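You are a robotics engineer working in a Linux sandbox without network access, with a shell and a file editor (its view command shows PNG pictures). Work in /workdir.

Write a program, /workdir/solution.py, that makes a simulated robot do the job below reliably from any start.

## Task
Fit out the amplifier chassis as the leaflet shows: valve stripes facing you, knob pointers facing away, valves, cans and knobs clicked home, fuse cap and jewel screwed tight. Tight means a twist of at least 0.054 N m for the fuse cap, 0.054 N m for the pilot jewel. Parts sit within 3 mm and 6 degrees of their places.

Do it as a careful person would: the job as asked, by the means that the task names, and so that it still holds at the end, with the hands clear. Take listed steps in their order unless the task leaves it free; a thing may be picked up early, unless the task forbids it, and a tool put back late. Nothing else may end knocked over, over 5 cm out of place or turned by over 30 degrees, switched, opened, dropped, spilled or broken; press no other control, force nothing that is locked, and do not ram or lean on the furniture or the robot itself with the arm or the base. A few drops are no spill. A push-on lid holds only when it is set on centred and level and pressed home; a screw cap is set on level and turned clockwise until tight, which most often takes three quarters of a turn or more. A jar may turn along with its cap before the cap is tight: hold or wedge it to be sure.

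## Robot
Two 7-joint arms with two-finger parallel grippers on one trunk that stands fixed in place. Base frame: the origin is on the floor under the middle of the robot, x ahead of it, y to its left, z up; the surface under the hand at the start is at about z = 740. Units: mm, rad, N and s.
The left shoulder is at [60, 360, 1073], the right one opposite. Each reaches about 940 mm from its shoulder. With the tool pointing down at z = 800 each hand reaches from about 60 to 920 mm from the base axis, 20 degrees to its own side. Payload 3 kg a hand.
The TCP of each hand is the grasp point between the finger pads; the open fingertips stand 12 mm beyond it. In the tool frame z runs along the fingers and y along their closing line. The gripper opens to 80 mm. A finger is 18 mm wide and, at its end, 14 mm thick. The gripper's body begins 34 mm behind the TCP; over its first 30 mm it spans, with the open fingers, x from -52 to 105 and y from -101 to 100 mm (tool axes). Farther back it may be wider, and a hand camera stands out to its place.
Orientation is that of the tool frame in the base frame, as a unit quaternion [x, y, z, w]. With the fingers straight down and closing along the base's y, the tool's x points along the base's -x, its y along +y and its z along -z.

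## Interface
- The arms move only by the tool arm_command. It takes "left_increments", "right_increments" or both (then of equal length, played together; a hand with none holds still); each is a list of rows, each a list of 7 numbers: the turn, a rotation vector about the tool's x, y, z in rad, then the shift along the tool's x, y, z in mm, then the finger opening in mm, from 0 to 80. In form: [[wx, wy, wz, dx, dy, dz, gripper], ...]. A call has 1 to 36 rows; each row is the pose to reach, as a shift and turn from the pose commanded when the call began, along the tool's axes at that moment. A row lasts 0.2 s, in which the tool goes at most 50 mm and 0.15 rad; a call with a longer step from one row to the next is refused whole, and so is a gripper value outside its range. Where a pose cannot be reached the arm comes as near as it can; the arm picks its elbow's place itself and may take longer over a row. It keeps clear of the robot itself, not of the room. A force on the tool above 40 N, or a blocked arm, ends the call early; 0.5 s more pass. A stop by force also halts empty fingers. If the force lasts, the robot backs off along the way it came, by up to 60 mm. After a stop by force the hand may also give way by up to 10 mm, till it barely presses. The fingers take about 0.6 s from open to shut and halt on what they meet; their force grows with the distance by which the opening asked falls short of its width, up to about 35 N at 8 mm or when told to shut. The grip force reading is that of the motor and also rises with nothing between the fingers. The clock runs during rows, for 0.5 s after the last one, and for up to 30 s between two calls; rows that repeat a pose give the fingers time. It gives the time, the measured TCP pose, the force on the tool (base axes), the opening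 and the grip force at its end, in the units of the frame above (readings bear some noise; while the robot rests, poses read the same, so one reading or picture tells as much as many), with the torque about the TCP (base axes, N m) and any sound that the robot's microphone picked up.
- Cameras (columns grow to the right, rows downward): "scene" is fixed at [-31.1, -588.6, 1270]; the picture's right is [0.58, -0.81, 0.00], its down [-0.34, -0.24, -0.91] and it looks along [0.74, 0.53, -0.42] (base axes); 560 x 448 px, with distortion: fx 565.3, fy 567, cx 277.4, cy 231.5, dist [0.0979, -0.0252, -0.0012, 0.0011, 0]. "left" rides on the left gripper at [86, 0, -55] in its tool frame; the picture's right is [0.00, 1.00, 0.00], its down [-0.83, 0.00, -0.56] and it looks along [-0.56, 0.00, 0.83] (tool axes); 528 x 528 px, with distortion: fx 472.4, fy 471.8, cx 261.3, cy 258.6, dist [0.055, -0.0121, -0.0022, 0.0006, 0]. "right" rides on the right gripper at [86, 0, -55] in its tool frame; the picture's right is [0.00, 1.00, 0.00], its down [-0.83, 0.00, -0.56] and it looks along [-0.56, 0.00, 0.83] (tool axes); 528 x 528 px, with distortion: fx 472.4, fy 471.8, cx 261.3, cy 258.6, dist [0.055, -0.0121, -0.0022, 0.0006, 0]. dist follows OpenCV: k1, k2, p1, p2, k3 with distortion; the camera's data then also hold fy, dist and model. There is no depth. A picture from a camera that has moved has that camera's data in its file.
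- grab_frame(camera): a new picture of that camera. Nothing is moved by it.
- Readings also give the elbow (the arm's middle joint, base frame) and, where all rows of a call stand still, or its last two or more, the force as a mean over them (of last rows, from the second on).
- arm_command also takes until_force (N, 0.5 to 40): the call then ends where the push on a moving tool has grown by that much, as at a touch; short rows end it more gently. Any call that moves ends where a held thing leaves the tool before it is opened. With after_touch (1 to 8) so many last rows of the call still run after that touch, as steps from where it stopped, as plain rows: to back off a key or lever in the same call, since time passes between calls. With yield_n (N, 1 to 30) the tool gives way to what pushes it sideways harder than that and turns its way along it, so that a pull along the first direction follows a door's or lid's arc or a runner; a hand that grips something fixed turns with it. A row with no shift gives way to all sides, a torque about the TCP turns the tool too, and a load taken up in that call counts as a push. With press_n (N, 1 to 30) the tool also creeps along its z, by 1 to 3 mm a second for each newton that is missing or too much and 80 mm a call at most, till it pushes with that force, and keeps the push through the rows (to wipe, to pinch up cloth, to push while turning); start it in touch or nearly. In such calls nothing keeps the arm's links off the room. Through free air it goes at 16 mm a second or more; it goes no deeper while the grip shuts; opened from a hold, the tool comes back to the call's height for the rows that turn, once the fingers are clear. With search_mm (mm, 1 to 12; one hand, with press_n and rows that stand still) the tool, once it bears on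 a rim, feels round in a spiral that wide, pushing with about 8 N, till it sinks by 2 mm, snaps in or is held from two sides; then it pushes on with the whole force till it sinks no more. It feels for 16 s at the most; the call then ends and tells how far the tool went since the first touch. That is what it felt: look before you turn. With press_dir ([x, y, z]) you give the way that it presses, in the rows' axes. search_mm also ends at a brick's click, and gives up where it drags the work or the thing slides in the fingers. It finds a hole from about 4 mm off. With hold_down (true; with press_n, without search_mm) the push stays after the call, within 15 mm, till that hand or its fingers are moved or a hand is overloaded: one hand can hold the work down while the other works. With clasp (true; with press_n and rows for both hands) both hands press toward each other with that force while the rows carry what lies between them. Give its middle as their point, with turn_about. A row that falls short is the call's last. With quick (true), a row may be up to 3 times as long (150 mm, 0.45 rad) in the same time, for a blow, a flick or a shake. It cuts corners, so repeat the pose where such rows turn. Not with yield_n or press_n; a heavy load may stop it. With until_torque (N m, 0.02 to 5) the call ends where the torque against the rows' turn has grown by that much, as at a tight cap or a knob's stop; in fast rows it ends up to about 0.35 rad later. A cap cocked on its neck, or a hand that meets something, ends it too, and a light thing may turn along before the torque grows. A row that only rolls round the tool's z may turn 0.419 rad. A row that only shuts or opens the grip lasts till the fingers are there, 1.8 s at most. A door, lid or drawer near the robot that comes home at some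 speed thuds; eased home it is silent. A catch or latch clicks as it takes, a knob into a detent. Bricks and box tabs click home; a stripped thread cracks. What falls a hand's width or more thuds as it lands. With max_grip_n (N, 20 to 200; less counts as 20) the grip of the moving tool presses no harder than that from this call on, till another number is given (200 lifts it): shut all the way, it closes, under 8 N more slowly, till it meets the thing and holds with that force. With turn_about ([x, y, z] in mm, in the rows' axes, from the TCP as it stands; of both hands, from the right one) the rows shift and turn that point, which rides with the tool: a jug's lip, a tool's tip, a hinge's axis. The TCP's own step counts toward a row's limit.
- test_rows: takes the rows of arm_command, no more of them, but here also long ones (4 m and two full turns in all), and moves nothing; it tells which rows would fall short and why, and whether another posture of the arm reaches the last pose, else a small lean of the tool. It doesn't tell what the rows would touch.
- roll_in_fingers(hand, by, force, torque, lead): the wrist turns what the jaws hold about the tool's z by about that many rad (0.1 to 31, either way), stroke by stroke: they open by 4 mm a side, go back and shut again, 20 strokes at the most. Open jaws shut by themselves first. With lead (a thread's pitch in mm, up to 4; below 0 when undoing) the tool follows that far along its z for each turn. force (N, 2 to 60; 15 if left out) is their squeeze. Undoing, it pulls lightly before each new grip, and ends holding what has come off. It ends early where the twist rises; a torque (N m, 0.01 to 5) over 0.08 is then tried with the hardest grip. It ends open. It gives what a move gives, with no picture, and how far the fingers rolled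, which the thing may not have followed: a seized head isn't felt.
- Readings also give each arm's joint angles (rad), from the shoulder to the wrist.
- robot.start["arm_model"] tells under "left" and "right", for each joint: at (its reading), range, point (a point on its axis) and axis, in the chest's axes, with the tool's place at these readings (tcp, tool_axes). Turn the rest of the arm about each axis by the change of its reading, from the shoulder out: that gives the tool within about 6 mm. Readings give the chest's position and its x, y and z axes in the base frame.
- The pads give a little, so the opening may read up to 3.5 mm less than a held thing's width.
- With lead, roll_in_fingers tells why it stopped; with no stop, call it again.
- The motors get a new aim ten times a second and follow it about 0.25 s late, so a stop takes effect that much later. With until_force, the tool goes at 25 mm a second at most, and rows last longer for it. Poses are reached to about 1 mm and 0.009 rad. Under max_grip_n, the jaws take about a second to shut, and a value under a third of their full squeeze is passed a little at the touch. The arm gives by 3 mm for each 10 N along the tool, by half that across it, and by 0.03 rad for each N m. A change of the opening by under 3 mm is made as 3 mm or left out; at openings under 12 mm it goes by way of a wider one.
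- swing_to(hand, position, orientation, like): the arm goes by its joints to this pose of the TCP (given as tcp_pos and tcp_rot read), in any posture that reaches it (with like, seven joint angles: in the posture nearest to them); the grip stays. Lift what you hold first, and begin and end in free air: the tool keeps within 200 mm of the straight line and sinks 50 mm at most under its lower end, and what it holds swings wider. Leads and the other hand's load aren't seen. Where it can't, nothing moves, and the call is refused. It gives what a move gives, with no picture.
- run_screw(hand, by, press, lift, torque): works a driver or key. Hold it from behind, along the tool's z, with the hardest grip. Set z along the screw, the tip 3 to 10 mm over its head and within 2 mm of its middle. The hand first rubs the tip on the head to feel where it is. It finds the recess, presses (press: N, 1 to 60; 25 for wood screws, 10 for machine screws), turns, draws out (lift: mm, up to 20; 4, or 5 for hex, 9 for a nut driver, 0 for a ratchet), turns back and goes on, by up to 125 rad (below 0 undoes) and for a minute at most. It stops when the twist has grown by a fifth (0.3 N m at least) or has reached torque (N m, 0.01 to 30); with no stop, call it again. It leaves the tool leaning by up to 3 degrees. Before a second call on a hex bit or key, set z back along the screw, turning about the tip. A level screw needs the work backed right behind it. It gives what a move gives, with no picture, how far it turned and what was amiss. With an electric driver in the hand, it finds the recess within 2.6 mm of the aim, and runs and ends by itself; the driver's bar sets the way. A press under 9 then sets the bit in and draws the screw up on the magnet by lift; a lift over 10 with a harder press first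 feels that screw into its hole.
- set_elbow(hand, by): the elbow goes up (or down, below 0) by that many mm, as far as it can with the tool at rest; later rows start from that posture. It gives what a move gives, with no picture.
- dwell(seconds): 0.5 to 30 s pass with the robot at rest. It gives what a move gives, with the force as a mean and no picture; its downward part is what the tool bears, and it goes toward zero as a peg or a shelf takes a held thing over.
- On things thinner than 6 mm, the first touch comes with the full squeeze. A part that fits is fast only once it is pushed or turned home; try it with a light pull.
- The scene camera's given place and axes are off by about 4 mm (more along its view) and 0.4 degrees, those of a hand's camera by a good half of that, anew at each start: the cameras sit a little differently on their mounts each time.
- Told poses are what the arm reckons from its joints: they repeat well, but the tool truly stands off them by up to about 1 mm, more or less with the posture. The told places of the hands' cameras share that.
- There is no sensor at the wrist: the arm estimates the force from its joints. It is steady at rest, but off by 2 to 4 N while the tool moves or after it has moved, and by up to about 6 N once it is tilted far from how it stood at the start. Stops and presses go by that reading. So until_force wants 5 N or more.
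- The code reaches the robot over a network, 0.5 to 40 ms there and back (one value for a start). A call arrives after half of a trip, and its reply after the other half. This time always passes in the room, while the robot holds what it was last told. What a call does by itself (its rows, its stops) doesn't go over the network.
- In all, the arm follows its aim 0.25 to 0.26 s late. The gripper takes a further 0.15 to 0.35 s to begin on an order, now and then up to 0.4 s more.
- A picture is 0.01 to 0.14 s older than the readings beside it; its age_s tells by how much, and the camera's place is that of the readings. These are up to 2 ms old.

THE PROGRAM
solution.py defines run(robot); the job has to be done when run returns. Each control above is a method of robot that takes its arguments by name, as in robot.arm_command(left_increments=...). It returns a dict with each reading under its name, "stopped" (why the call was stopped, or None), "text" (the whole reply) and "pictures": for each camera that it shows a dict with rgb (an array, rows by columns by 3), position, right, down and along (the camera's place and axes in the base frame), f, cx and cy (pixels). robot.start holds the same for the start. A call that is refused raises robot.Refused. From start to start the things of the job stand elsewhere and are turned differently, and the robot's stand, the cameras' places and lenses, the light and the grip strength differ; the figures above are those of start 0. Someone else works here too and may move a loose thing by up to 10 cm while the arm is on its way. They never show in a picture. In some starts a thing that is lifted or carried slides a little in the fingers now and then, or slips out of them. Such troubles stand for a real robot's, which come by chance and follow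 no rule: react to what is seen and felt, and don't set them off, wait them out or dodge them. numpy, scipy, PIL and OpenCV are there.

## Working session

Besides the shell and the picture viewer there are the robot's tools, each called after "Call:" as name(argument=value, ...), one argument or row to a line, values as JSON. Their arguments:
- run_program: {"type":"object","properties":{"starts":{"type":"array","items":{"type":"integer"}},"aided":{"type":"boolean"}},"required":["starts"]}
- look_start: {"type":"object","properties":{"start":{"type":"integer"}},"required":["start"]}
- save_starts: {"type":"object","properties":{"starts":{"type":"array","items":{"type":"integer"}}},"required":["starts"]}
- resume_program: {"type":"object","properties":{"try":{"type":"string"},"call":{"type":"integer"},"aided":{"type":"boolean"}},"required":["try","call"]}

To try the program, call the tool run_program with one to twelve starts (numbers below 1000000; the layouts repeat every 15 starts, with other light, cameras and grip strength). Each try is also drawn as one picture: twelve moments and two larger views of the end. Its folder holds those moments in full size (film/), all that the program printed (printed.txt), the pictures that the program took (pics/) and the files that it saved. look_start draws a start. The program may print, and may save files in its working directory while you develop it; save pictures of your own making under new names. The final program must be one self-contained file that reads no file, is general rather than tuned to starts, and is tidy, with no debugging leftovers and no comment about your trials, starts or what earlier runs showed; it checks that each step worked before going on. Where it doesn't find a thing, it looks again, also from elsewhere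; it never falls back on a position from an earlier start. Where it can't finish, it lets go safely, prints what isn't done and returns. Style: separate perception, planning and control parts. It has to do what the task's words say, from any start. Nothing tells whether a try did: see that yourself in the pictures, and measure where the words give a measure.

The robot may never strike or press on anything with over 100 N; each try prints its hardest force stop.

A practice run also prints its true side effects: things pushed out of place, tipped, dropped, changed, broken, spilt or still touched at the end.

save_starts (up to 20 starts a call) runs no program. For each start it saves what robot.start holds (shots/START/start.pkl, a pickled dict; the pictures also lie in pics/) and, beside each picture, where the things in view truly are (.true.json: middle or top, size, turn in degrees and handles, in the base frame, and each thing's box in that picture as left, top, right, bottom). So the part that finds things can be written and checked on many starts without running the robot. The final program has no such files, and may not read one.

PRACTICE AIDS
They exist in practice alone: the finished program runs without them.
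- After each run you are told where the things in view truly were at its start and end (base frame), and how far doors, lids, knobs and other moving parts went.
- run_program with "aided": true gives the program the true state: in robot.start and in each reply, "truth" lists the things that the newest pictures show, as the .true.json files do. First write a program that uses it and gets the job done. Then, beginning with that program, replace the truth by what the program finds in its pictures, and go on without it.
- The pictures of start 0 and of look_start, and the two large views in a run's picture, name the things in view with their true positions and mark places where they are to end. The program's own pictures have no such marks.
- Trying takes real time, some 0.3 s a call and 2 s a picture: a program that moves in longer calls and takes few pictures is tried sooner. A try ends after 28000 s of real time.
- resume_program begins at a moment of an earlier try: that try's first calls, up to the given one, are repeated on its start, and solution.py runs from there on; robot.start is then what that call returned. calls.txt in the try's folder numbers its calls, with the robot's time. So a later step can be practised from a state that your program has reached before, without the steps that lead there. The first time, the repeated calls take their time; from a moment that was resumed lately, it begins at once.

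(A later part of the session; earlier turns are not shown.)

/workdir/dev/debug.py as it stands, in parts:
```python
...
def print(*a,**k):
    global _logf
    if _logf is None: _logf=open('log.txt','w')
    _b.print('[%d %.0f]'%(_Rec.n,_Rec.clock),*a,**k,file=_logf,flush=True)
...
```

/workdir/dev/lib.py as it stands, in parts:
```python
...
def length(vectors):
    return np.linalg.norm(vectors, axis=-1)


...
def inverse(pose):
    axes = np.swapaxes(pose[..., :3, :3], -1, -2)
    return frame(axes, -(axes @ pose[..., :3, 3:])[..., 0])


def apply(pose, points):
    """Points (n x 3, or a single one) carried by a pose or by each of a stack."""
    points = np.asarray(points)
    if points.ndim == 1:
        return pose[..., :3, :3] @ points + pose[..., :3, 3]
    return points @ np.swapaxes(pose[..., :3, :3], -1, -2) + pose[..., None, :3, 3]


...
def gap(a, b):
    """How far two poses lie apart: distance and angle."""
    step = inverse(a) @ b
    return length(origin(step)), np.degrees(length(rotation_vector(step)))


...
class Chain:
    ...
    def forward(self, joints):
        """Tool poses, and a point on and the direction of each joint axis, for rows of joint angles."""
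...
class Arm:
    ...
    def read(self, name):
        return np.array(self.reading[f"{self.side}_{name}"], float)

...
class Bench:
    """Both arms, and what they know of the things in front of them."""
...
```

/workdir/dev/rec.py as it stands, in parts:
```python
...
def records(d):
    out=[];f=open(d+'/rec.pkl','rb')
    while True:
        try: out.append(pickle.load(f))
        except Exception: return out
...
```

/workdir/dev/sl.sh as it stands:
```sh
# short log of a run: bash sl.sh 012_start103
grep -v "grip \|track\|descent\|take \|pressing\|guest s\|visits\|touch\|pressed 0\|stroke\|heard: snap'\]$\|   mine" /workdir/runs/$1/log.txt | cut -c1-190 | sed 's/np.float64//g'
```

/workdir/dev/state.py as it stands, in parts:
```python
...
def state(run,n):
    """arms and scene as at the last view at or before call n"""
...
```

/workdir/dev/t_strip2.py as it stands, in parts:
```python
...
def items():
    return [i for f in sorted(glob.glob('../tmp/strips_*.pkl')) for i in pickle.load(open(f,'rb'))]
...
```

```bash
cd /workdir/dev; export OMP_NUM_THREADS=1; cat > lg.sh <<'E'
# log lines of a run between two call numbers: bash lg.sh 012_start103 100 120 [all]
awk -v lo=$2 -v hi=$3 '{n=substr($1,2)+0} n>=lo && n<=hi' /workdir/runs/$1/log.txt | { if [ -z "$4" ]; then grep -v "   mine"; else cat; fi; } | uniq -f2 | sed 's/np.float64//g' | cut -c1-170 | head -${5:-60}
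E
cat > t_k3.py <<'E'
from rec import *
import numpy as np
np.set_printoptions(precision=3,suppress=True,linewidth=200)
R=[r for r in records('/workdir/runs/012_start101') if 'refused' not in r[2]]
print([k for k in R[846][2]]); print(R[846][2]['text'][:900])
for n in range(936,960):
    name,kw,d=R[n]; print(n,name,len(kw.get('right_increments',[])),d.get('right_wrist_torque'),d.get('left_wrist_torque'),d.get('right_joint angles')[6],d.get('right_opening'),d.get('right_finger_force'))
E
python3 t_k3.py; bash lg.sh 012_start101 300 378
```

```text
['stopped', 'text', 'clock', 'left_tcp_pos', 'left_tcp_rot', 'left_force', 'left_wrist_torque', 'left_opening', 'left_finger_force', 'left_joint angles', 'left_elbow', 'right_tcp_pos', 'right_tcp_rot', 'right_force', 'right_wrist_torque', 'right_opening', 'right_finger_force', 'right_joint angles', 'right_elbow', "right joints allow a turn about the tool's z of", 'chest position', 'chest axes', 'truth', 'pictures']
clock: 1817.9
left_tcp_pos: [381.5, 560.9, 1049.8]
left_tcp_rot: [0.004, 1.0, -0.001, 0.0]
left_force: [-1.3, 2.5, 2.3]
left_wrist_torque: [-0.2, -0.16, 0.0]
left_opening: 53.4
left_finger_force: 0.1
left_joint angles: [-0.302, -0.511, -0.248, 2.623, -0.138, 1.023, -0.452]
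left_elbow: [-27.1, 354.2, 1388.0]
right_tcp_pos: [640.1, -75.4, 845.1]
right_tcp_rot: [-0.217, 0.976, 0.001, 0.004]
right_force: [5.6, 2.5, 0.6]
right_wrist_torque: [-0.1, 0.33, 0.16]
right_opening: 19.7
right_finger_force: 23.1
right_joint angles: [-1.763, -1.045, 2.032, 1.768, 1.082, 1.068, -0.576]
right_elbow: [187.8, -87.9, 1200.0]
right joints allow a turn about the tool's z of: [2.618, -3.491]
chest position: [0.3, 0.0, 1073.0]
chest axes: [[1.0, 0.0, -0.0001], [0.0, 1.0, 0.0], [0.0001, 0.0, 1.0]]
936 arm_command 5 [-0.11, 0.27, 0.04] [-0.31, 0.05, 0.1] -1.082 28.2 0.0
937 arm_command 1 [-0.22, 0.3, 0.1] [-0.35, 0.05, 0.07] -1.08 20.2 22.7
938 arm_command 4 [-0.23, 0.21, 0.1] [-0.34, 0.03, 0.06] -0.588 20.1 22.5
939 arm_command 1 [-0.11, 0.27, 0.05] [-0.35, 0.04, 0.06] -0.588 28.1 0.1
940 arm_command 4 [-0.14, 0.24, 0.07] [-0.35, 0.03, 0.06] -1.086 28.1 0.1
941 arm_command 1 [-0.11, 0.37, -0.01] [-0.35, 0.03, 0.05] -1.084 19.8 22.3
942 arm_command 4 [-0.15, 0.43, 0.01] [-0.34, 0.03, 0.06] -0.581 20.2 20.7
943 arm_command 1 [-0.12, 0.44, 0.02] [-0.34, 0.04, 0.05] -0.583 28.1 0.0
944 arm_command 4 [-0.14, 0.3, -0.04] [-0.44, 0.0, -0.02] -1.093 28.1 0.0
945 arm_command 1 [-0.14, 0.21, 0.07] [-0.44, 0.01, -0.02] -1.089 19.7 22.5
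946 arm_command 5 [-0.14, 0.21, 0.07] [-0.44, 0.01, -0.02] -0.585 20.0 20.2
947 arm_command 1 [0.0, 0.27, 0.19] [-0.45, -0.01, -0.02] -0.586 28.1 0.1
948 arm_command 5 [-0.12, 0.27, -0.06] [-0.46, 0.03, 0.01] -1.091 28.1 0.1
949 arm_command 1 [-0.18, 0.31, 0.03] [-0.47, -0.01, 0.01] -1.089 19.7 22.8
950 arm_command 5 [-0.22, 0.17, 0.05] [-0.47, -0.02, 0.02] -0.586 20.2 21.1
951 arm_command 1 [-0.19, 0.17, 0.07] [-0.48, -0.02, 0.01] -0.586 28.1 0.1
952 arm_command 4 [-0.2, 0.39, -0.01] [-0.48, -0.01, 0.01] -1.082 28.1 0.0
953 arm_command 1 [-0.22, 0.35, -0.02] [-0.48, -0.01, 0.02] -1.079 19.7 22.7
954 arm_command 4 [-0.23, 0.23, 0.09] [-0.39, 0.05, -0.05] -0.588 20.2 21.7
955 arm_command 1 [-0.19, 0.36, 0.04] [-0.39, 0.05, -0.06] -0.585 28.1 0.0
956 arm_command 4 [-0.2, 0.23, 0.03] [-0.37, 0.09, -0.04] -1.091 28.1 0.1
957 arm_command 1 [-0.21, 0.19, 0.06] [-0.37, 0.1, -0.05] -1.093 19.7 21.9
958 arm_command 5 [-0.11, 0.25, 0.03] [-0.37, 0.1, -0.05] -0.583 20.1 20.9
959 arm_command 1 [-0.13, 0.23, 0.02] [-0.36, 0.09, -0.04] -0.583 28.1 0.1
[300 690] PICK ('left', 's18 p-105 r-14', (46.8), 'cost 5.4 effort 1.1')
[303 699] track agree 0.55 colour 0.51 moved [ 0.1  0.3 -0.1]
[307 704] descent short 0.7
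[308 706] take left rectifier valve opening 33.2
[310 708] grip left agree 0.35 moved [ 3.3 -0.  -0.9] 2.2 deg s15 p-103 r-14
[310 708] visits ['s71 p0 r0', 's71 p0 r-12', 's71 p0 r12']
[314 718] grip left agree 0.37 moved [-0.3 -0.   0.6] 3.5 deg s16 p-107 r-14
[315 718] guest s71 p0 r0 agree 0.35 moved [ 0.3 -3.8 -4.7]
[320 727] take right rectifier valve opening 29.5
[325 734] grip right agree 0.37 moved [ -8.9   0.  -12.7] 4.3 deg s59 p-4 r-0
[325 734] visits ['s24 p90 r90', 's24 p90 r-135', 's24 p90 r-90']
[329 747] grip right agree 0.43 moved [-0.  -0.1 -0.1] 0.7 deg s59 p-5 r80
[330 747] guest s24 p90 r90 agree 0.32 moved [-1.2 -1.2 -5.5]
[333 757] grip right agree 0.39 moved [ 0.9  0.1 -0.7] 0.5 deg s58 p-4 r3
[333 757] rectifier valve at (-10, -56): the rectifier valve has slid in the fingers
[333 757] visits ['s24 p90 r0', 's24 p90 r-180', 's24 p135 r0']
[337 767] grip right agree 0.41 moved [ 1.8 -0.  -3.2] 4.1 deg s55 p-9 r179
[338 767] guest s24 p90 r0 agree 0.37 moved [ 0.1  2.9 -0.8]
[338 767] visits ['s24 p90 r135', 's24 p90 r-45', 's24 p135 r45']
[343 782] grip right agree 0.41 moved [-0.4  0.1  2.2] 3.8 deg s58 p-12 r138
[344 782] guest s24 p90 r135 agree 0.32 moved [-0.  -3.   0.7]
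[344 782] visits ['s24 p90 r-180', 's24 p90 r-135', 's24 p135 r0']
[349 800] grip right agree 0.39 moved [ 1.5 -0.1 -1.6] 1.1 deg s56 p-13 r23
[350 800] guest s24 p90 r-180 agree 0.29 moved [ 1.4 -2.7 -2.3]
[350 800] visits ['s24 p90 r90', 's24 p135 r0', 's24 p135 r45']
[355 816] grip right agree 0.42 moved [-2.1  0.1  2.2] 1.2 deg s59 p-12 r99
[356 816] guest s24 p90 r90 agree 0.28 moved [-0.1 -0.   0.6]
[360 824] take left rectifier valve opening 33.2
[365 832] grip left agree 0.38 moved [-0.   0.1 -7.9] 7.4 deg s23 p83 r90
[365 832] visits ['s71 p0 r90', 's71 p0 r-90', 's71 p-90 r90']
[368 838] grip left agree 0.35 moved [ 0.9 -0.1 -2.6] 4.8 deg s23 p78 r90
[369 838] guest s71 p0 r90 agree 0.33 moved [-0.6 -2.9 -2.1]
[374 848] take right rectifier valve opening 0.0
[376 851]    >> arm_command ['right hand out of reach, approached as far as the arm can: row 5 (row 5: the arm would meet the other arm; short by 4.0 mm and 0.0 rad)']
[376 851] rectifier valve at (-10, -56): the jaws did not shut on the rectifier valve
[376 851] visits ['s71 p0 r90', 's71 p0 r-90', 's71 p-90 r90']
```

```bash
cd /workdir; grep -l roll_in_fingers runs/*/calls.txt; grep -h -A0 "roll_in_fingers" runs/*/calls.txt | cut -c1-200 | head -12; cd dev; cat > t_k3.py <<'E'
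from rec import *
import glob
for d in sorted(glob.glob('/workdir/runs/00[2-7]*')):
    try: R=records(d)
    except Exception as e: continue
    last=None
    for name,kw,r in R:
        if name=='roll_in_fingers' and 'text' in r:
            s=kw['hand']; print(d[-11:],kw,'dt',round(r['clock']-last['clock'],1),[l for l in r['text'].split('\n') if not l.startswith(('left_','right_','chest','clock'))], 'J7',last[s+'_joint angles'][6],r[s+'_joint angles'][6])
        if 'clock' in r: last=r
E
python3 t_k3.py | cut -c1-600 | head -20
```

```text
runs/005_start0/calls.txt
runs/005_start15/calls.txt
runs/005_start30/calls.txt
runs/005_start45/calls.txt
runs/005_start60/calls.txt
runs/005_start75/calls.txt
runs/006_start42/calls.txt
runs/006_start57/calls.txt
runs/006_start72/calls.txt
runs/006_start87/calls.txt
66 120.4 s roll_in_fingers
--
66 72.6 s roll_in_fingers
--
66 74.2 s roll_in_fingers
--
66 138.1 s roll_in_fingers
--
66 122.8 s roll_in_fingers
--
66 120.3 s roll_in_fingers
--
```

```bash
cd /workdir/dev; export OMP_NUM_THREADS=1; bash lg.sh 012_start101 284 310 all; rm -f ../tmp/m.png; python3 rv.py 400 3 012_start101 298 300 303 310 315 325
```

```text
[284 617] SEATED power valve at (62, -84) agree 0.52 off [-0.3  0.2  0.6] tilt 0.5 yaw 0.6
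[284 617]    mine power [ 62.8 -84.4  53.6] ax [0.01, -0.0, 1.0] mk -179 | err [ 0.1 -0.8  1.1] true yaw -90.0 tilt 1 my tilt 1
[284 617] ===== rectifier valve at (-10, -56)
[289 639]    mine rectifier [-129.2  169.1  -36. ] ax [-0.08, -1.0, -0.02] mk ?-3 | err [1.2 0.8 1.6] true yaw -7.0 tilt 92 my tilt 91
[289 639] PICK None
[289 639] DRAG ('left', array([-131.8,  169.3,   -7.6]), array([-119.9,  187.7,   -7.6]))
[300 690]    mine rectifier [-123.1  179.7  -36.3] ax [-0.09, -1.0, -0.01] mk ?-3 | err [0.4 0.3 1.2] true yaw -6.0 tilt 90 my tilt 90
[300 690] PICK ('left', 's18 p-105 r-14', (46.8), 'cost 5.4 effort 1.1')
[303 699] track agree 0.55 colour 0.51 moved [ 0.1  0.3 -0.1]
[307 704] descent short 0.7
[308 706] take left rectifier valve opening 33.2
[310 708] grip left agree 0.35 moved [ 3.3 -0.  -0.9] 2.2 deg s15 p-103 r-14
[310 708]    mine rectifier [-116.8  178.    35.1] ax [0.11, -0.99, 0.04] mk ?-6 | err [ 5.8 -0.8  2.1] true yaw -8.0 tilt 89 my tilt 88
[310 708] visits ['s71 p0 r0', 's71 p0 r-12', 's71 p0 r12']
```

View /workdir/tmp/m.png

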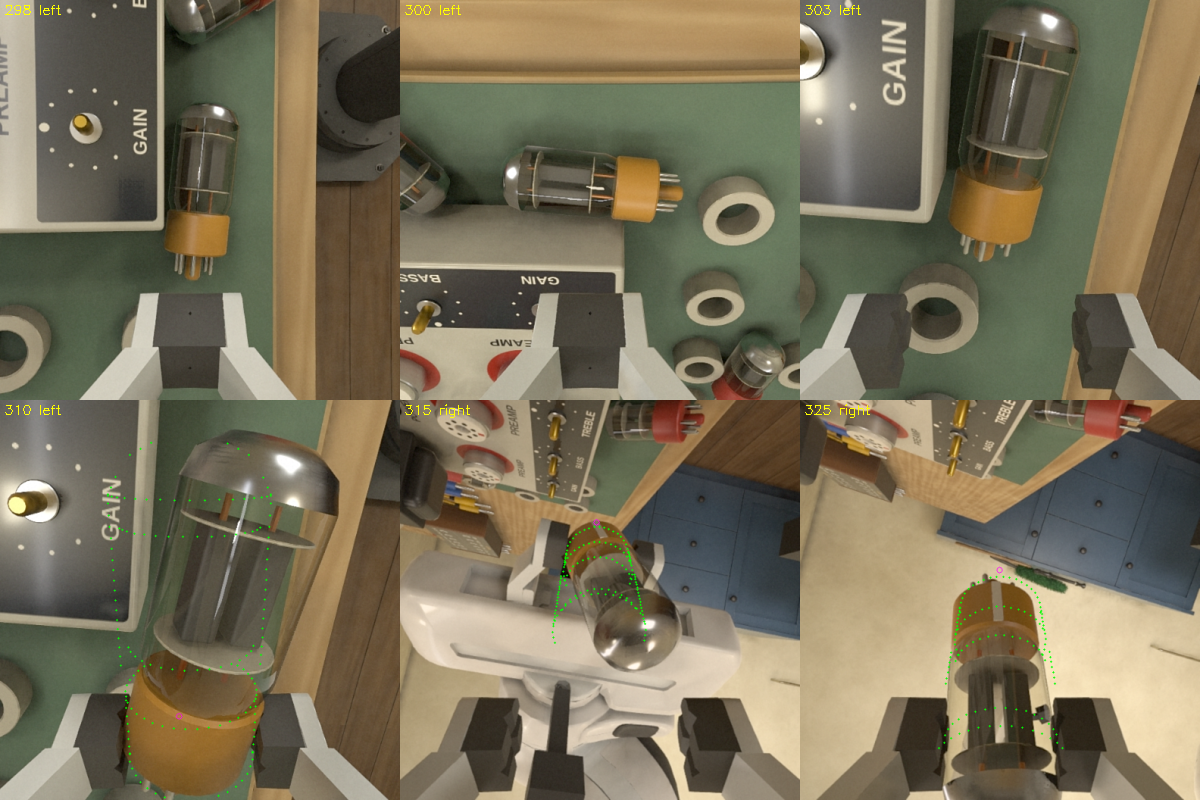

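```bash
cd /workdir; ls runs/005_start15 runs/006_start42; grep -h -i -B1 -A3 "roll" runs/005_start15/*.txt runs/006_start42/log.txt runs/006_start57/log.txt runs/006_start72/log.txt| cut -c1-420 | head -30
```

```text
runs/005_start15:
calls.txt
film
film.png
log.txt
pics
pics.pkl
printed.txt
solution.py

runs/006_start42:
calls.txt
film
film.png
log.txt
pics
pics.pkl
printed.txt
solution.py
65 70.6 s grab_frame
66 72.6 s roll_in_fingers
67 73.6 s arm_command
68 73.6 s grab_frame
--
   TRUTH pilot jewel None
roll right real 2.3 sim 2.0 pos [ 578.4 -125.1  832.4] err [0. 0. 0.] [0. 0. 0.] F [1.2, 0.3, -0.2] T [-0.05, 0.1, -0.01] op 0.0 25.4 ['stops so far: 2, the hardest at 40 N', 'fingers rolled: 0.0', 'strokes: 0', 'stopped: the jaws are shut, and hold nothing']
move right real 1.7 sim 1.0 pos [ 577.8 -125.4  899.5] err [-0.2 -0.4 -0.5] [0. 0. 0.] F [0.7, 0.2, -1.8] T [0.15, 0.04, -0.03] op 35.1 0.1 ['stops so far: 2, the hardest at 40 N']
   TRUTH pilot jewel None
wall 1798264163.734497
--
   TRUTH pilot jewel None
roll hand yaw 42.7 z 832.2 Tz 0.02 F [-0.1, -0.4, 0.9] None ['fingers rolled: 0.0', 'strokes: 0', 'stopped: the jaws are shut, and hold nothing']
   TRUTH pilot jewel None
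roll hand yaw 42.7 z 832.2 Tz 0.0 F [0.1, -0.3, 0.7] None ['fingers rolled: 0.0', 'strokes: 0', 'stopped: the jaws are shut, and hold nothing']
   TRUTH pilot jewel None
roll hand yaw 42.7 z 832.2 Tz 0.0 F [0.1, -0.3, 0.7] None ['fingers rolled: 0.0', 'strokes: 0', 'stopped: the jaws are shut, and hold nothing']
   TRUTH pilot jewel None
move right real 0.7 sim 1.1 pos [ 627.9 -175.   832.2] err [0. 0. 0.] [0. 0. 0.] F [0.4, -0.3, 0.8] T [0.18, 0.04, -0.01] op 34.9 0.1 []
move right real 0.6 sim 0.9 pos [ 627.6 -175.3  899.3] err [-0.4 -0.3 -0.7] [0.11 0.04 0.  ] F [-0.4, -0.5, -1.6] T [0.02, -0.16, 0.04] op 34.9 0.1 []
--
   TRUTH fuse cap ([690.0, -175.0, 831.0], 117.0, 0)
roll hand yaw 31.4 z 842.9 Tz 0.06 F [1.4, -0.4, 0.1] (830.0, -114.0) ['fingers rolled: 3.997', 'strokes: 4']
   TRUTH fuse cap ([690.0, -175.0, 830.0], -114.0, 0)
roll hand yaw -142.1 z 845.6 Tz -0.1 F [0.8, 1.2, -0.4] (829.0, 93.0) ['fingers rolled: 2.496', 'strokes: 5', 'stopped: the arm has no room for the strokes']
   TRUTH fuse cap ([691.0, -175.0, 829.0], 93.0, 0)
roll hand yaw -141.6 z 848.3 Tz -0.07 F [1.0, 0.4, 0.2] (829.0, -18.0) ['fingers rolled: 2.862', 'strokes: 5', 'stopped: the arm has no room for the strokes']
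   TRUTH fuse cap ([692.0, -176.0, 829.0], -18.0, 0)
move right real 1.0 sim 1.1 pos [ 687.3 -179.7  848.3] err [-0.3 -0.8  0. ] [0. 0. 0.] F [1.2, -0.6, -1.1] T [0.19, 0.25, -0.08] op 34.9 0.0 []
move right real 0.7 sim 0.7 pos [ 687.3 -179.7  848.3] err [ -2.7  -4.7 -51.7] [0. 0. 0.] F [1.1, -0.6, -1.0] T [0.19, 0.23, -0.09] op 34.9 0.1 ['right hand out of reach, approached as far as the arm can: row 1 (row 1: joint 7 at its end (1 is at the shoul']
```

```bash
cd /workdir/dev; export OMP_NUM_THREADS=1
cat > t_k3.py <<'E'
from state import *
np.set_printoptions(precision=2,suppress=True,linewidth=200)
def segs(a):
    t,p,ax=a.chain.forward(a.read('joint angles')[None]); p=p[0]; T=a.pose
    return {'upper':(p[1],p[3]),'fore':(p[3],p[5]),'wrist':(p[5],p[6]),'l7':(apply(T,-Z*260),apply(T,-Z*112)),'hand':(apply(T,[0,-80,-70]),apply(T,[0,80,-70]))}
def sd(a,b):
    f=np.linspace(0,1,30)[:,None]; A=a[0]+f*(a[1]-a[0]); B=b[0]+f*(b[1]-b[0]); return length(A[:,None]-B).min()
for run,n in (('012_start101',376),('012_start103',162),('012_start106',145),('012_start108',97),('012_start108',409)):
    b=state(run,n); r,l=b.arms; R,L=segs(r),segs(l)
    D=sorted((sd(R[i],L[k]),i,k) for i in R for k in L)
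    print(run,n,[('%.0f'%d,i,k) for d,i,k in D[:3]],'R',r.joints,'L',l.joints, 'elbows',r.read('elbow'),l.read('elbow'))
print(np.array([apply(inverse(r.base),q) for q in r.chain.forward(r.read('joint angles')[None])[1][0]]), r.read('elbow'))
# closest approaches without complaint
for run in ('012_start102','012_start105','012_start111'):
    Rr=records('/workdir/runs/'+run); rb=types.SimpleNamespace(start=Rr[0][2]); b=Bench(rb); r,l=b.arms; best={}
    for name,kw,d in Rr[1:]:
        if name!='arm_command' or 'refused' in d: continue
        r.reading=l.reading=d
        if gap(r.pose,l.pose)[0]>900: continue
        R,L=segs(r),segs(l)
        for i in R:
            for k in L: key=tuple(sorted((i,k))); best[key]=min(best.get(key,999),sd(R[i],L[k]))
    print(run,{k:round(v) for k,v in best.items() if v<260})
E
python3 t_k3.py
```

```text
012_start101 376 [('160', 'hand', 'hand'), ('163', 'hand', 'wrist'), ('171', 'hand', 'l7')] R [ 0.84  0.21 -0.22  2.06  0.39  0.73  2.07] L [ 0.29  0.36  0.07  2.18  1.36  0.96 -2.38] elbows [ 169.9 -264.  1365.1] [ 240.   300.  1338.8]
012_start103 162 [('157', 'l7', 'upper'), ('173', 'hand', 'upper'), ('203', 'l7', 'fore')] R [ 0.81  0.7   0.6   1.61 -1.06  0.86 -2.39] L [-0.58 -0.5   0.02  2.63  0.02  1.01 -0.57] elbows [ 201.8 -143.1 1271.9] [  -4.9  315.  1389.9]
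012_start106 145 [('162', 'hand', 'hand'), ('173', 'hand', 'wrist'), ('177', 'hand', 'l7')] R [ 0.34 -0.25  0.35  2.65  1.05  0.6   1.04] L [ 0.95  0.08 -0.18  2.54  1.53  0.48 -2.2 ] elbows [  47.  -334.9 1398. ] [ 133.  282. 1381.]
012_start108 97 [('122', 'l7', 'hand'), ('185', 'l7', 'wrist'), ('197', 'l7', 'fore')] R [ 0.77  1.25  0.95  0.97 -1.23  1.6  -1.46] L [-1.02 -0.56  0.44  2.62  0.26  1.04 -0.78] elbows [ 238.9  -93.1 1128. ] [  35.9  254.1 1381. ]
012_start108 409 [('155', 'upper', 'l7'), ('197', 'upper', 'fore'), ('197', 'upper', 'wrist')] R [ 0.57 -0.95 -0.83  2.68 -0.68  1.29  0.21] L [ 0.98  0.88  0.5   1.63 -1.21  1.68 -0.29] elbows [ -97.1 -532.  1302. ] [ 187.9   97.  1218.1]
[[  60.1  -360.   1073.2 ]
 [  60.1  -360.   1073.2 ]
 [-156.54 -497.89 1257.28]
 [ -96.59 -532.04 1302.39]
 [ 292.24 -499.09 1257.09]
 [ 292.24 -499.09 1257.09]
 [ 378.46 -480.23 1150.32]] [ -97.1 -532.  1302. ]
012_start102 {('fore', 'wrist'): 241, ('fore', 'l7'): 248, ('fore', 'hand'): 183, ('wrist', 'wrist'): 174, ('l7', 'wrist'): 181, ('hand', 'wrist'): 128, ('l7', 'l7'): 190, ('hand', 'l7'): 132, ('hand', 'hand'): 111}
012_start105 {('upper', 'upper'): 251, ('fore', 'upper'): 247, ('fore', 'fore'): 247, ('fore', 'wrist'): 234, ('fore', 'l7'): 238, ('fore', 'hand'): 198, ('wrist', 'wrist'): 147, ('l7', 'wrist'): 154, ('hand', 'wrist'): 127, ('l7', 'l7'): 163, ('hand', 'l7'): 135, ('hand', 'hand'): 108}
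012_start111 {('l7', 'upper'): 200, ('fore', 'fore'): 253, ('fore', 'wrist'): 234, ('fore', 'l7'): 242, ('fore', 'hand'): 179, ('wrist', 'wrist'): 178, ('l7', 'wrist'): 185, ('hand', 'wrist'): 145, ('l7', 'l7'): 196, ('hand', 'l7'): 134, ('hand', 'hand'): 107}
```

```bash
cd /workdir/dev; cat > t_press.py <<'E'
import re,glob,sys
for f in sorted(glob.glob('/workdir/runs/%s_start*/log.txt'%sys.argv[1])):
    L=open(f).read().split('\n'); mine=grip=None
    for i,l in enumerate(L):
        if '   mine' in l: mine=l
        if ' grip ' in l: grip=l
        if 'touch at' in l and any(k in mine for k in sys.argv[2:]):
            pr=[]
            for m in L[i+1:i+16]:
                if 'pressed' in m: pr.append(m.split()[5]+('S' if 'snap' in m else ''))
                if 'SEATED' in m or 'touch' in m: break
            e=re.search(r'err (\[.*?\]) true yaw (\S+) tilt (\S+)',mine)
            print(f[-11:-8],l.split()[0],mine.split()[3][:4],' '.join(grip.split()[-3:]),'touch',l.split()[4],l.split('nudge')[1][:7],pr,e.groups() if e else '')
E
python3 t_press.py 012 power rect preamp | awk '{if (gsub(/,/,",")>3) print "** " $0; else print "   " $0}'
```

```text
   101 [87 powe s86 p-1 r-13 touch 6.2  (0, 0) ['0.7S'] ('[-0.5  0.2  0.4]', '-90.0', '1')
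   101 [177 powe s88 p-0 r31 touch 5.9  (0, 0) ['0.3S'] ('[0.4 0.6 1.1]', '-90.0', '1')
** 101 [226 powe s85 p-0 r-39 touch 9.7  (0, 0) ['6.0', '-0.5S'] ('[ 0.5 -0.9  0.5]', '-90.0', '0')
   101 [279 powe s87 p-1 r-38 touch 7.2  (0, 0) ['0.5S'] ('[ 0.5 -0.4  2. ]', '-90.0', '1')
   101 [468 rect s70 p-1 r1 touch 6.1  (0, 0) ['-0.2S'] ('[-0.5 -0.6  1.4]', '-90.0', '1')
** 101 [516 prea s64 p0 r-25 touch 7.7  (0, 0) ['7.0', '3.3', '-0.3'] ('[-0.7  1.1  1.3]', '-89.0', '2')
   101 [539 prea s58 p6 r-26 touch 7.7  (0, 0) ['1.3S'] ('[-0.7  0.3  1.4]', '-91.0', '7')
   101 [629 prea s63 p-1 r12 touch 6.9  (0, 0) ['0.3S'] ('[ 0.9 -0.8  1.2]', '-90.0', '1')
   102 [68 powe s86 p-0 r1 touch 5.9  (0, 0) ['0.4S'] ('[0.4 0.5 0.8]', '-90.0', '0')
   102 [149 powe s87 p-0 r-38 touch 9.2  (0, 0) ['0.4S'] ('[-0.1 -0.7  0.5]', '-90.0', '0')
   102 [188 powe s87 p0 r-39 touch 9.9  (0, 0) ['0.3S'] ('[ 0.  -0.3 -0.2]', '-89.0', '1')
   102 [266 powe s87 p-0 r37 touch 9.3  (0, 0) ['0.6S'] ('[ 0.2 -1.2  0.2]', '-90.0', '0')
   102 [310 rect s72 p-1 r-2 touch 6.9  (0, 0) ['0.9S'] ('[0.3 1.  1.8]', '-89.0', '1')
** 102 [337 prea s61 p-1 r-44 touch 7.6  (0, 0) ['5.1', '0.1S'] ('[0.4 0.5 2. ]', '-89.0', '1')
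   102 [471 prea s66 p-1 r-0 touch 5.8  (0, 0) ['0.6S'] ('[ 0.3 -0.5  1.4]', '-90.0', '2')
   103 [156 powe s86 p-0 r2 touch 5.3  (0, 0) ['-0.5S'] ('[0.7 0.1 0.1]', '-90.0', '1')
   103 [204 powe s90 p1 r38 touch 10.0  (0, 0) ['-0.3S'] ('[-0.1 -0.3  0.4]', '-90.0', '0')
** 103 [245 powe s85 p-1 r43 touch 9.1  (0, 0) ['4.4', '-2.0S'] ('[-0.3  0.6 -0.6]', '-85.0', '1')
   103 [308 powe s85 p-1 r-38 touch 6.6  (0, 0) ['0.9S'] ('[-1.3  1.1  1.2]', '-91.0', '0')
   104 [91 powe s89 p0 r-1 touch 6.4  (0, 0) ['0.5S'] ('[-0.7  0.9  0.4]', '-90.0', '0')
   104 [139 powe s84 p-1 r-39 touch 10.5  (0, 0) ['0.3S'] ('[-0.2  0.   0.3]', '-90.0', '0')
   104 [183 powe s86 p-1 r-42 touch 10.3  (0, 0) ['0.7S'] ('[0.3 1.4 0.8]', '-90.0', '0')
   104 [276 powe s86 p-0 r-39 touch 6.2  (0, 0) ['0.3S'] ('[-0.2  0.7  0.6]', '-91.0', '0')
   104 [321 rect s71 p-1 r-11 touch 6.7  (0, 0) ['1.3S'] ('[-0.4  0.1  2.6]', '-89.0', '1')
   104 [371 prea s64 p-1 r-46 touch 11.5  (0, 0) ['1.4S'] ('[-0.1  1.3  1.8]', '-89.0', '2')
   105 [93 powe s86 p-1 r-37 touch 6.9  (0, 0) ['0.3S'] ('[-0.6  0.3  0.5]', '-90.0', '0')
   105 [140 powe s82 p-1 r-33 touch 9.6  (0, 0) ['0.7S'] ('[ 0.8 -0.3  0.9]', '-90.0', '0')
   105 [189 powe s89 p1 r39 touch 6.6  (0, 0) ['0.5S'] ('[-0.3  0.3 -0.6]', '-90.0', '1')
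   105 [217 powe s86 p-0 r46 touch 6.6  (0, 0) ['0.7S'] ('[-0.7 -1.4  1.5]', '-90.0', '1')
   105 [256 rect s69 p-1 r37 touch 6.9  (0, 0) ['0.4S'] ('[ 0.1 -1.3 -0.4]', '-90.0', '0')
** 105 [300 prea s60 p-1 r-23 touch 11.2  (0, 0) ['4.5', '1.3S'] ('[-1.4 -0.3  1.3]', '-90.0', '1')
   105 [382 prea s63 p-1 r1 touch 6.4  (0, 0) ['0.6S'] ('[ 0.1 -1.  -0.3]', '-89.0', '1')
   106 [88 powe s87 p-0 r0 touch 5.9  (0, 0) ['0.2S'] ('[0.1 1.1 0.7]', '-91.0', '0')
   106 [115 powe s86 p-0 r45 touch 9.0  (0, 0) ['0.2S'] ('[-0.5 -0.7  0.5]', '-90.0', '0')
   106 [195 powe s87 p-1 r40 touch 7.0  (0, 0) ['0.1S'] ('[ 0.3 -0.3  0.8]', '-90.0', '0')
   106 [243 powe s83 p-1 r-38 touch 6.2  (0, 0) ['0.1S'] ('[-0.4  0.6 -0.2]', '-91.0', '0')
   106 [293 rect s74 p-0 r11 touch 9.0  (0, 0) ['0.8S'] ('[-0.7 -0.4  0.5]', '-92.0', '1')
   106 [423 prea s62 p-1 r-40 touch 6.5  (0, 0) ['0.4S'] ('[ 0.7 -0.3  0.9]', '-89.0', '0')
   108 [89 powe s88 p0 r-12 touch 5.6  (0, 0) ['0.3S'] ('[-0.5 -0.3  1. ]', '-90.0', '1')
** 108 [135 powe s83 p-1 r-37 touch 10.1  (0, 0) ['3.5', '-3.2S'] ('[-0.6 -0.1  0.4]', '-91.0', '0')
   108 [200 powe s84 p-1 r-45 touch 10.2  (0, 0) ['0.0S'] ('[-0.2  0.7 -0.4]', '-91.0', '0')
   108 [226 powe s85 p-0 r44 touch 6.0  (0, 0) ['-0.1S'] ('[ 0.2 -1.  -0.2]', '-90.0', '1')
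   108 [283 rect s68 p-0 r11 touch 6.4  (0, 0) ['0.3S'] ('[-0.5 -0.  -0.6]', '-90.0', '0')
** 108 [326 prea s63 p-1 r-39 touch 10.6  (0, 0) ['5.8', '-0.3S'] ('[-0.3  0.5  1.2]', '-90.0', '0')
** 108 [395 prea s62 p-1 r-35 touch 10.6  (0, 0) ['4.5', '-1.3S'] ('[-0.1  1.2 -0.8]', '-90.0', '1')
   111 [85 powe s87 p-1 r-24 touch 7.3  (0, 0) ['0.3S'] ('[-0.3  0.4  0.3]', '-90.0', '0')
   111 [135 powe s86 p-0 r-39 touch 9.7  (0, 0) ['0.3S'] ('[-0.1  0.4  1.1]', '-90.0', '0')
   111 [161 powe s86 p-1 r45 touch 7.3  (0, 0) ['0.5S'] ('[-1.1 -0.6  0.8]', '-90.0', '0')
   111 [303 powe s84 p-1 r37 touch 7.3  (0, 0) ['0.0S'] ('[ 0.4 -0.4  0.1]', '-90.0', '0')
   111 [349 rect s69 p-1 r1 touch 7.1  (0, 0) ['1.3S'] ('[-0.8 -0.1  1.2]', '-90.0', '1')
   111 [398 prea s61 p-1 r-1 touch 7.8  (0, 0) ['1.6S'] ('[-1.5 -0.3  1.9]', '-91.0', '1')
   111 [481 prea s66 p-1 r-36 touch 11.0  (0, 0) ['0.4S'] ('[-0.9  0.5  1. ]', '-89.0', '1')
```

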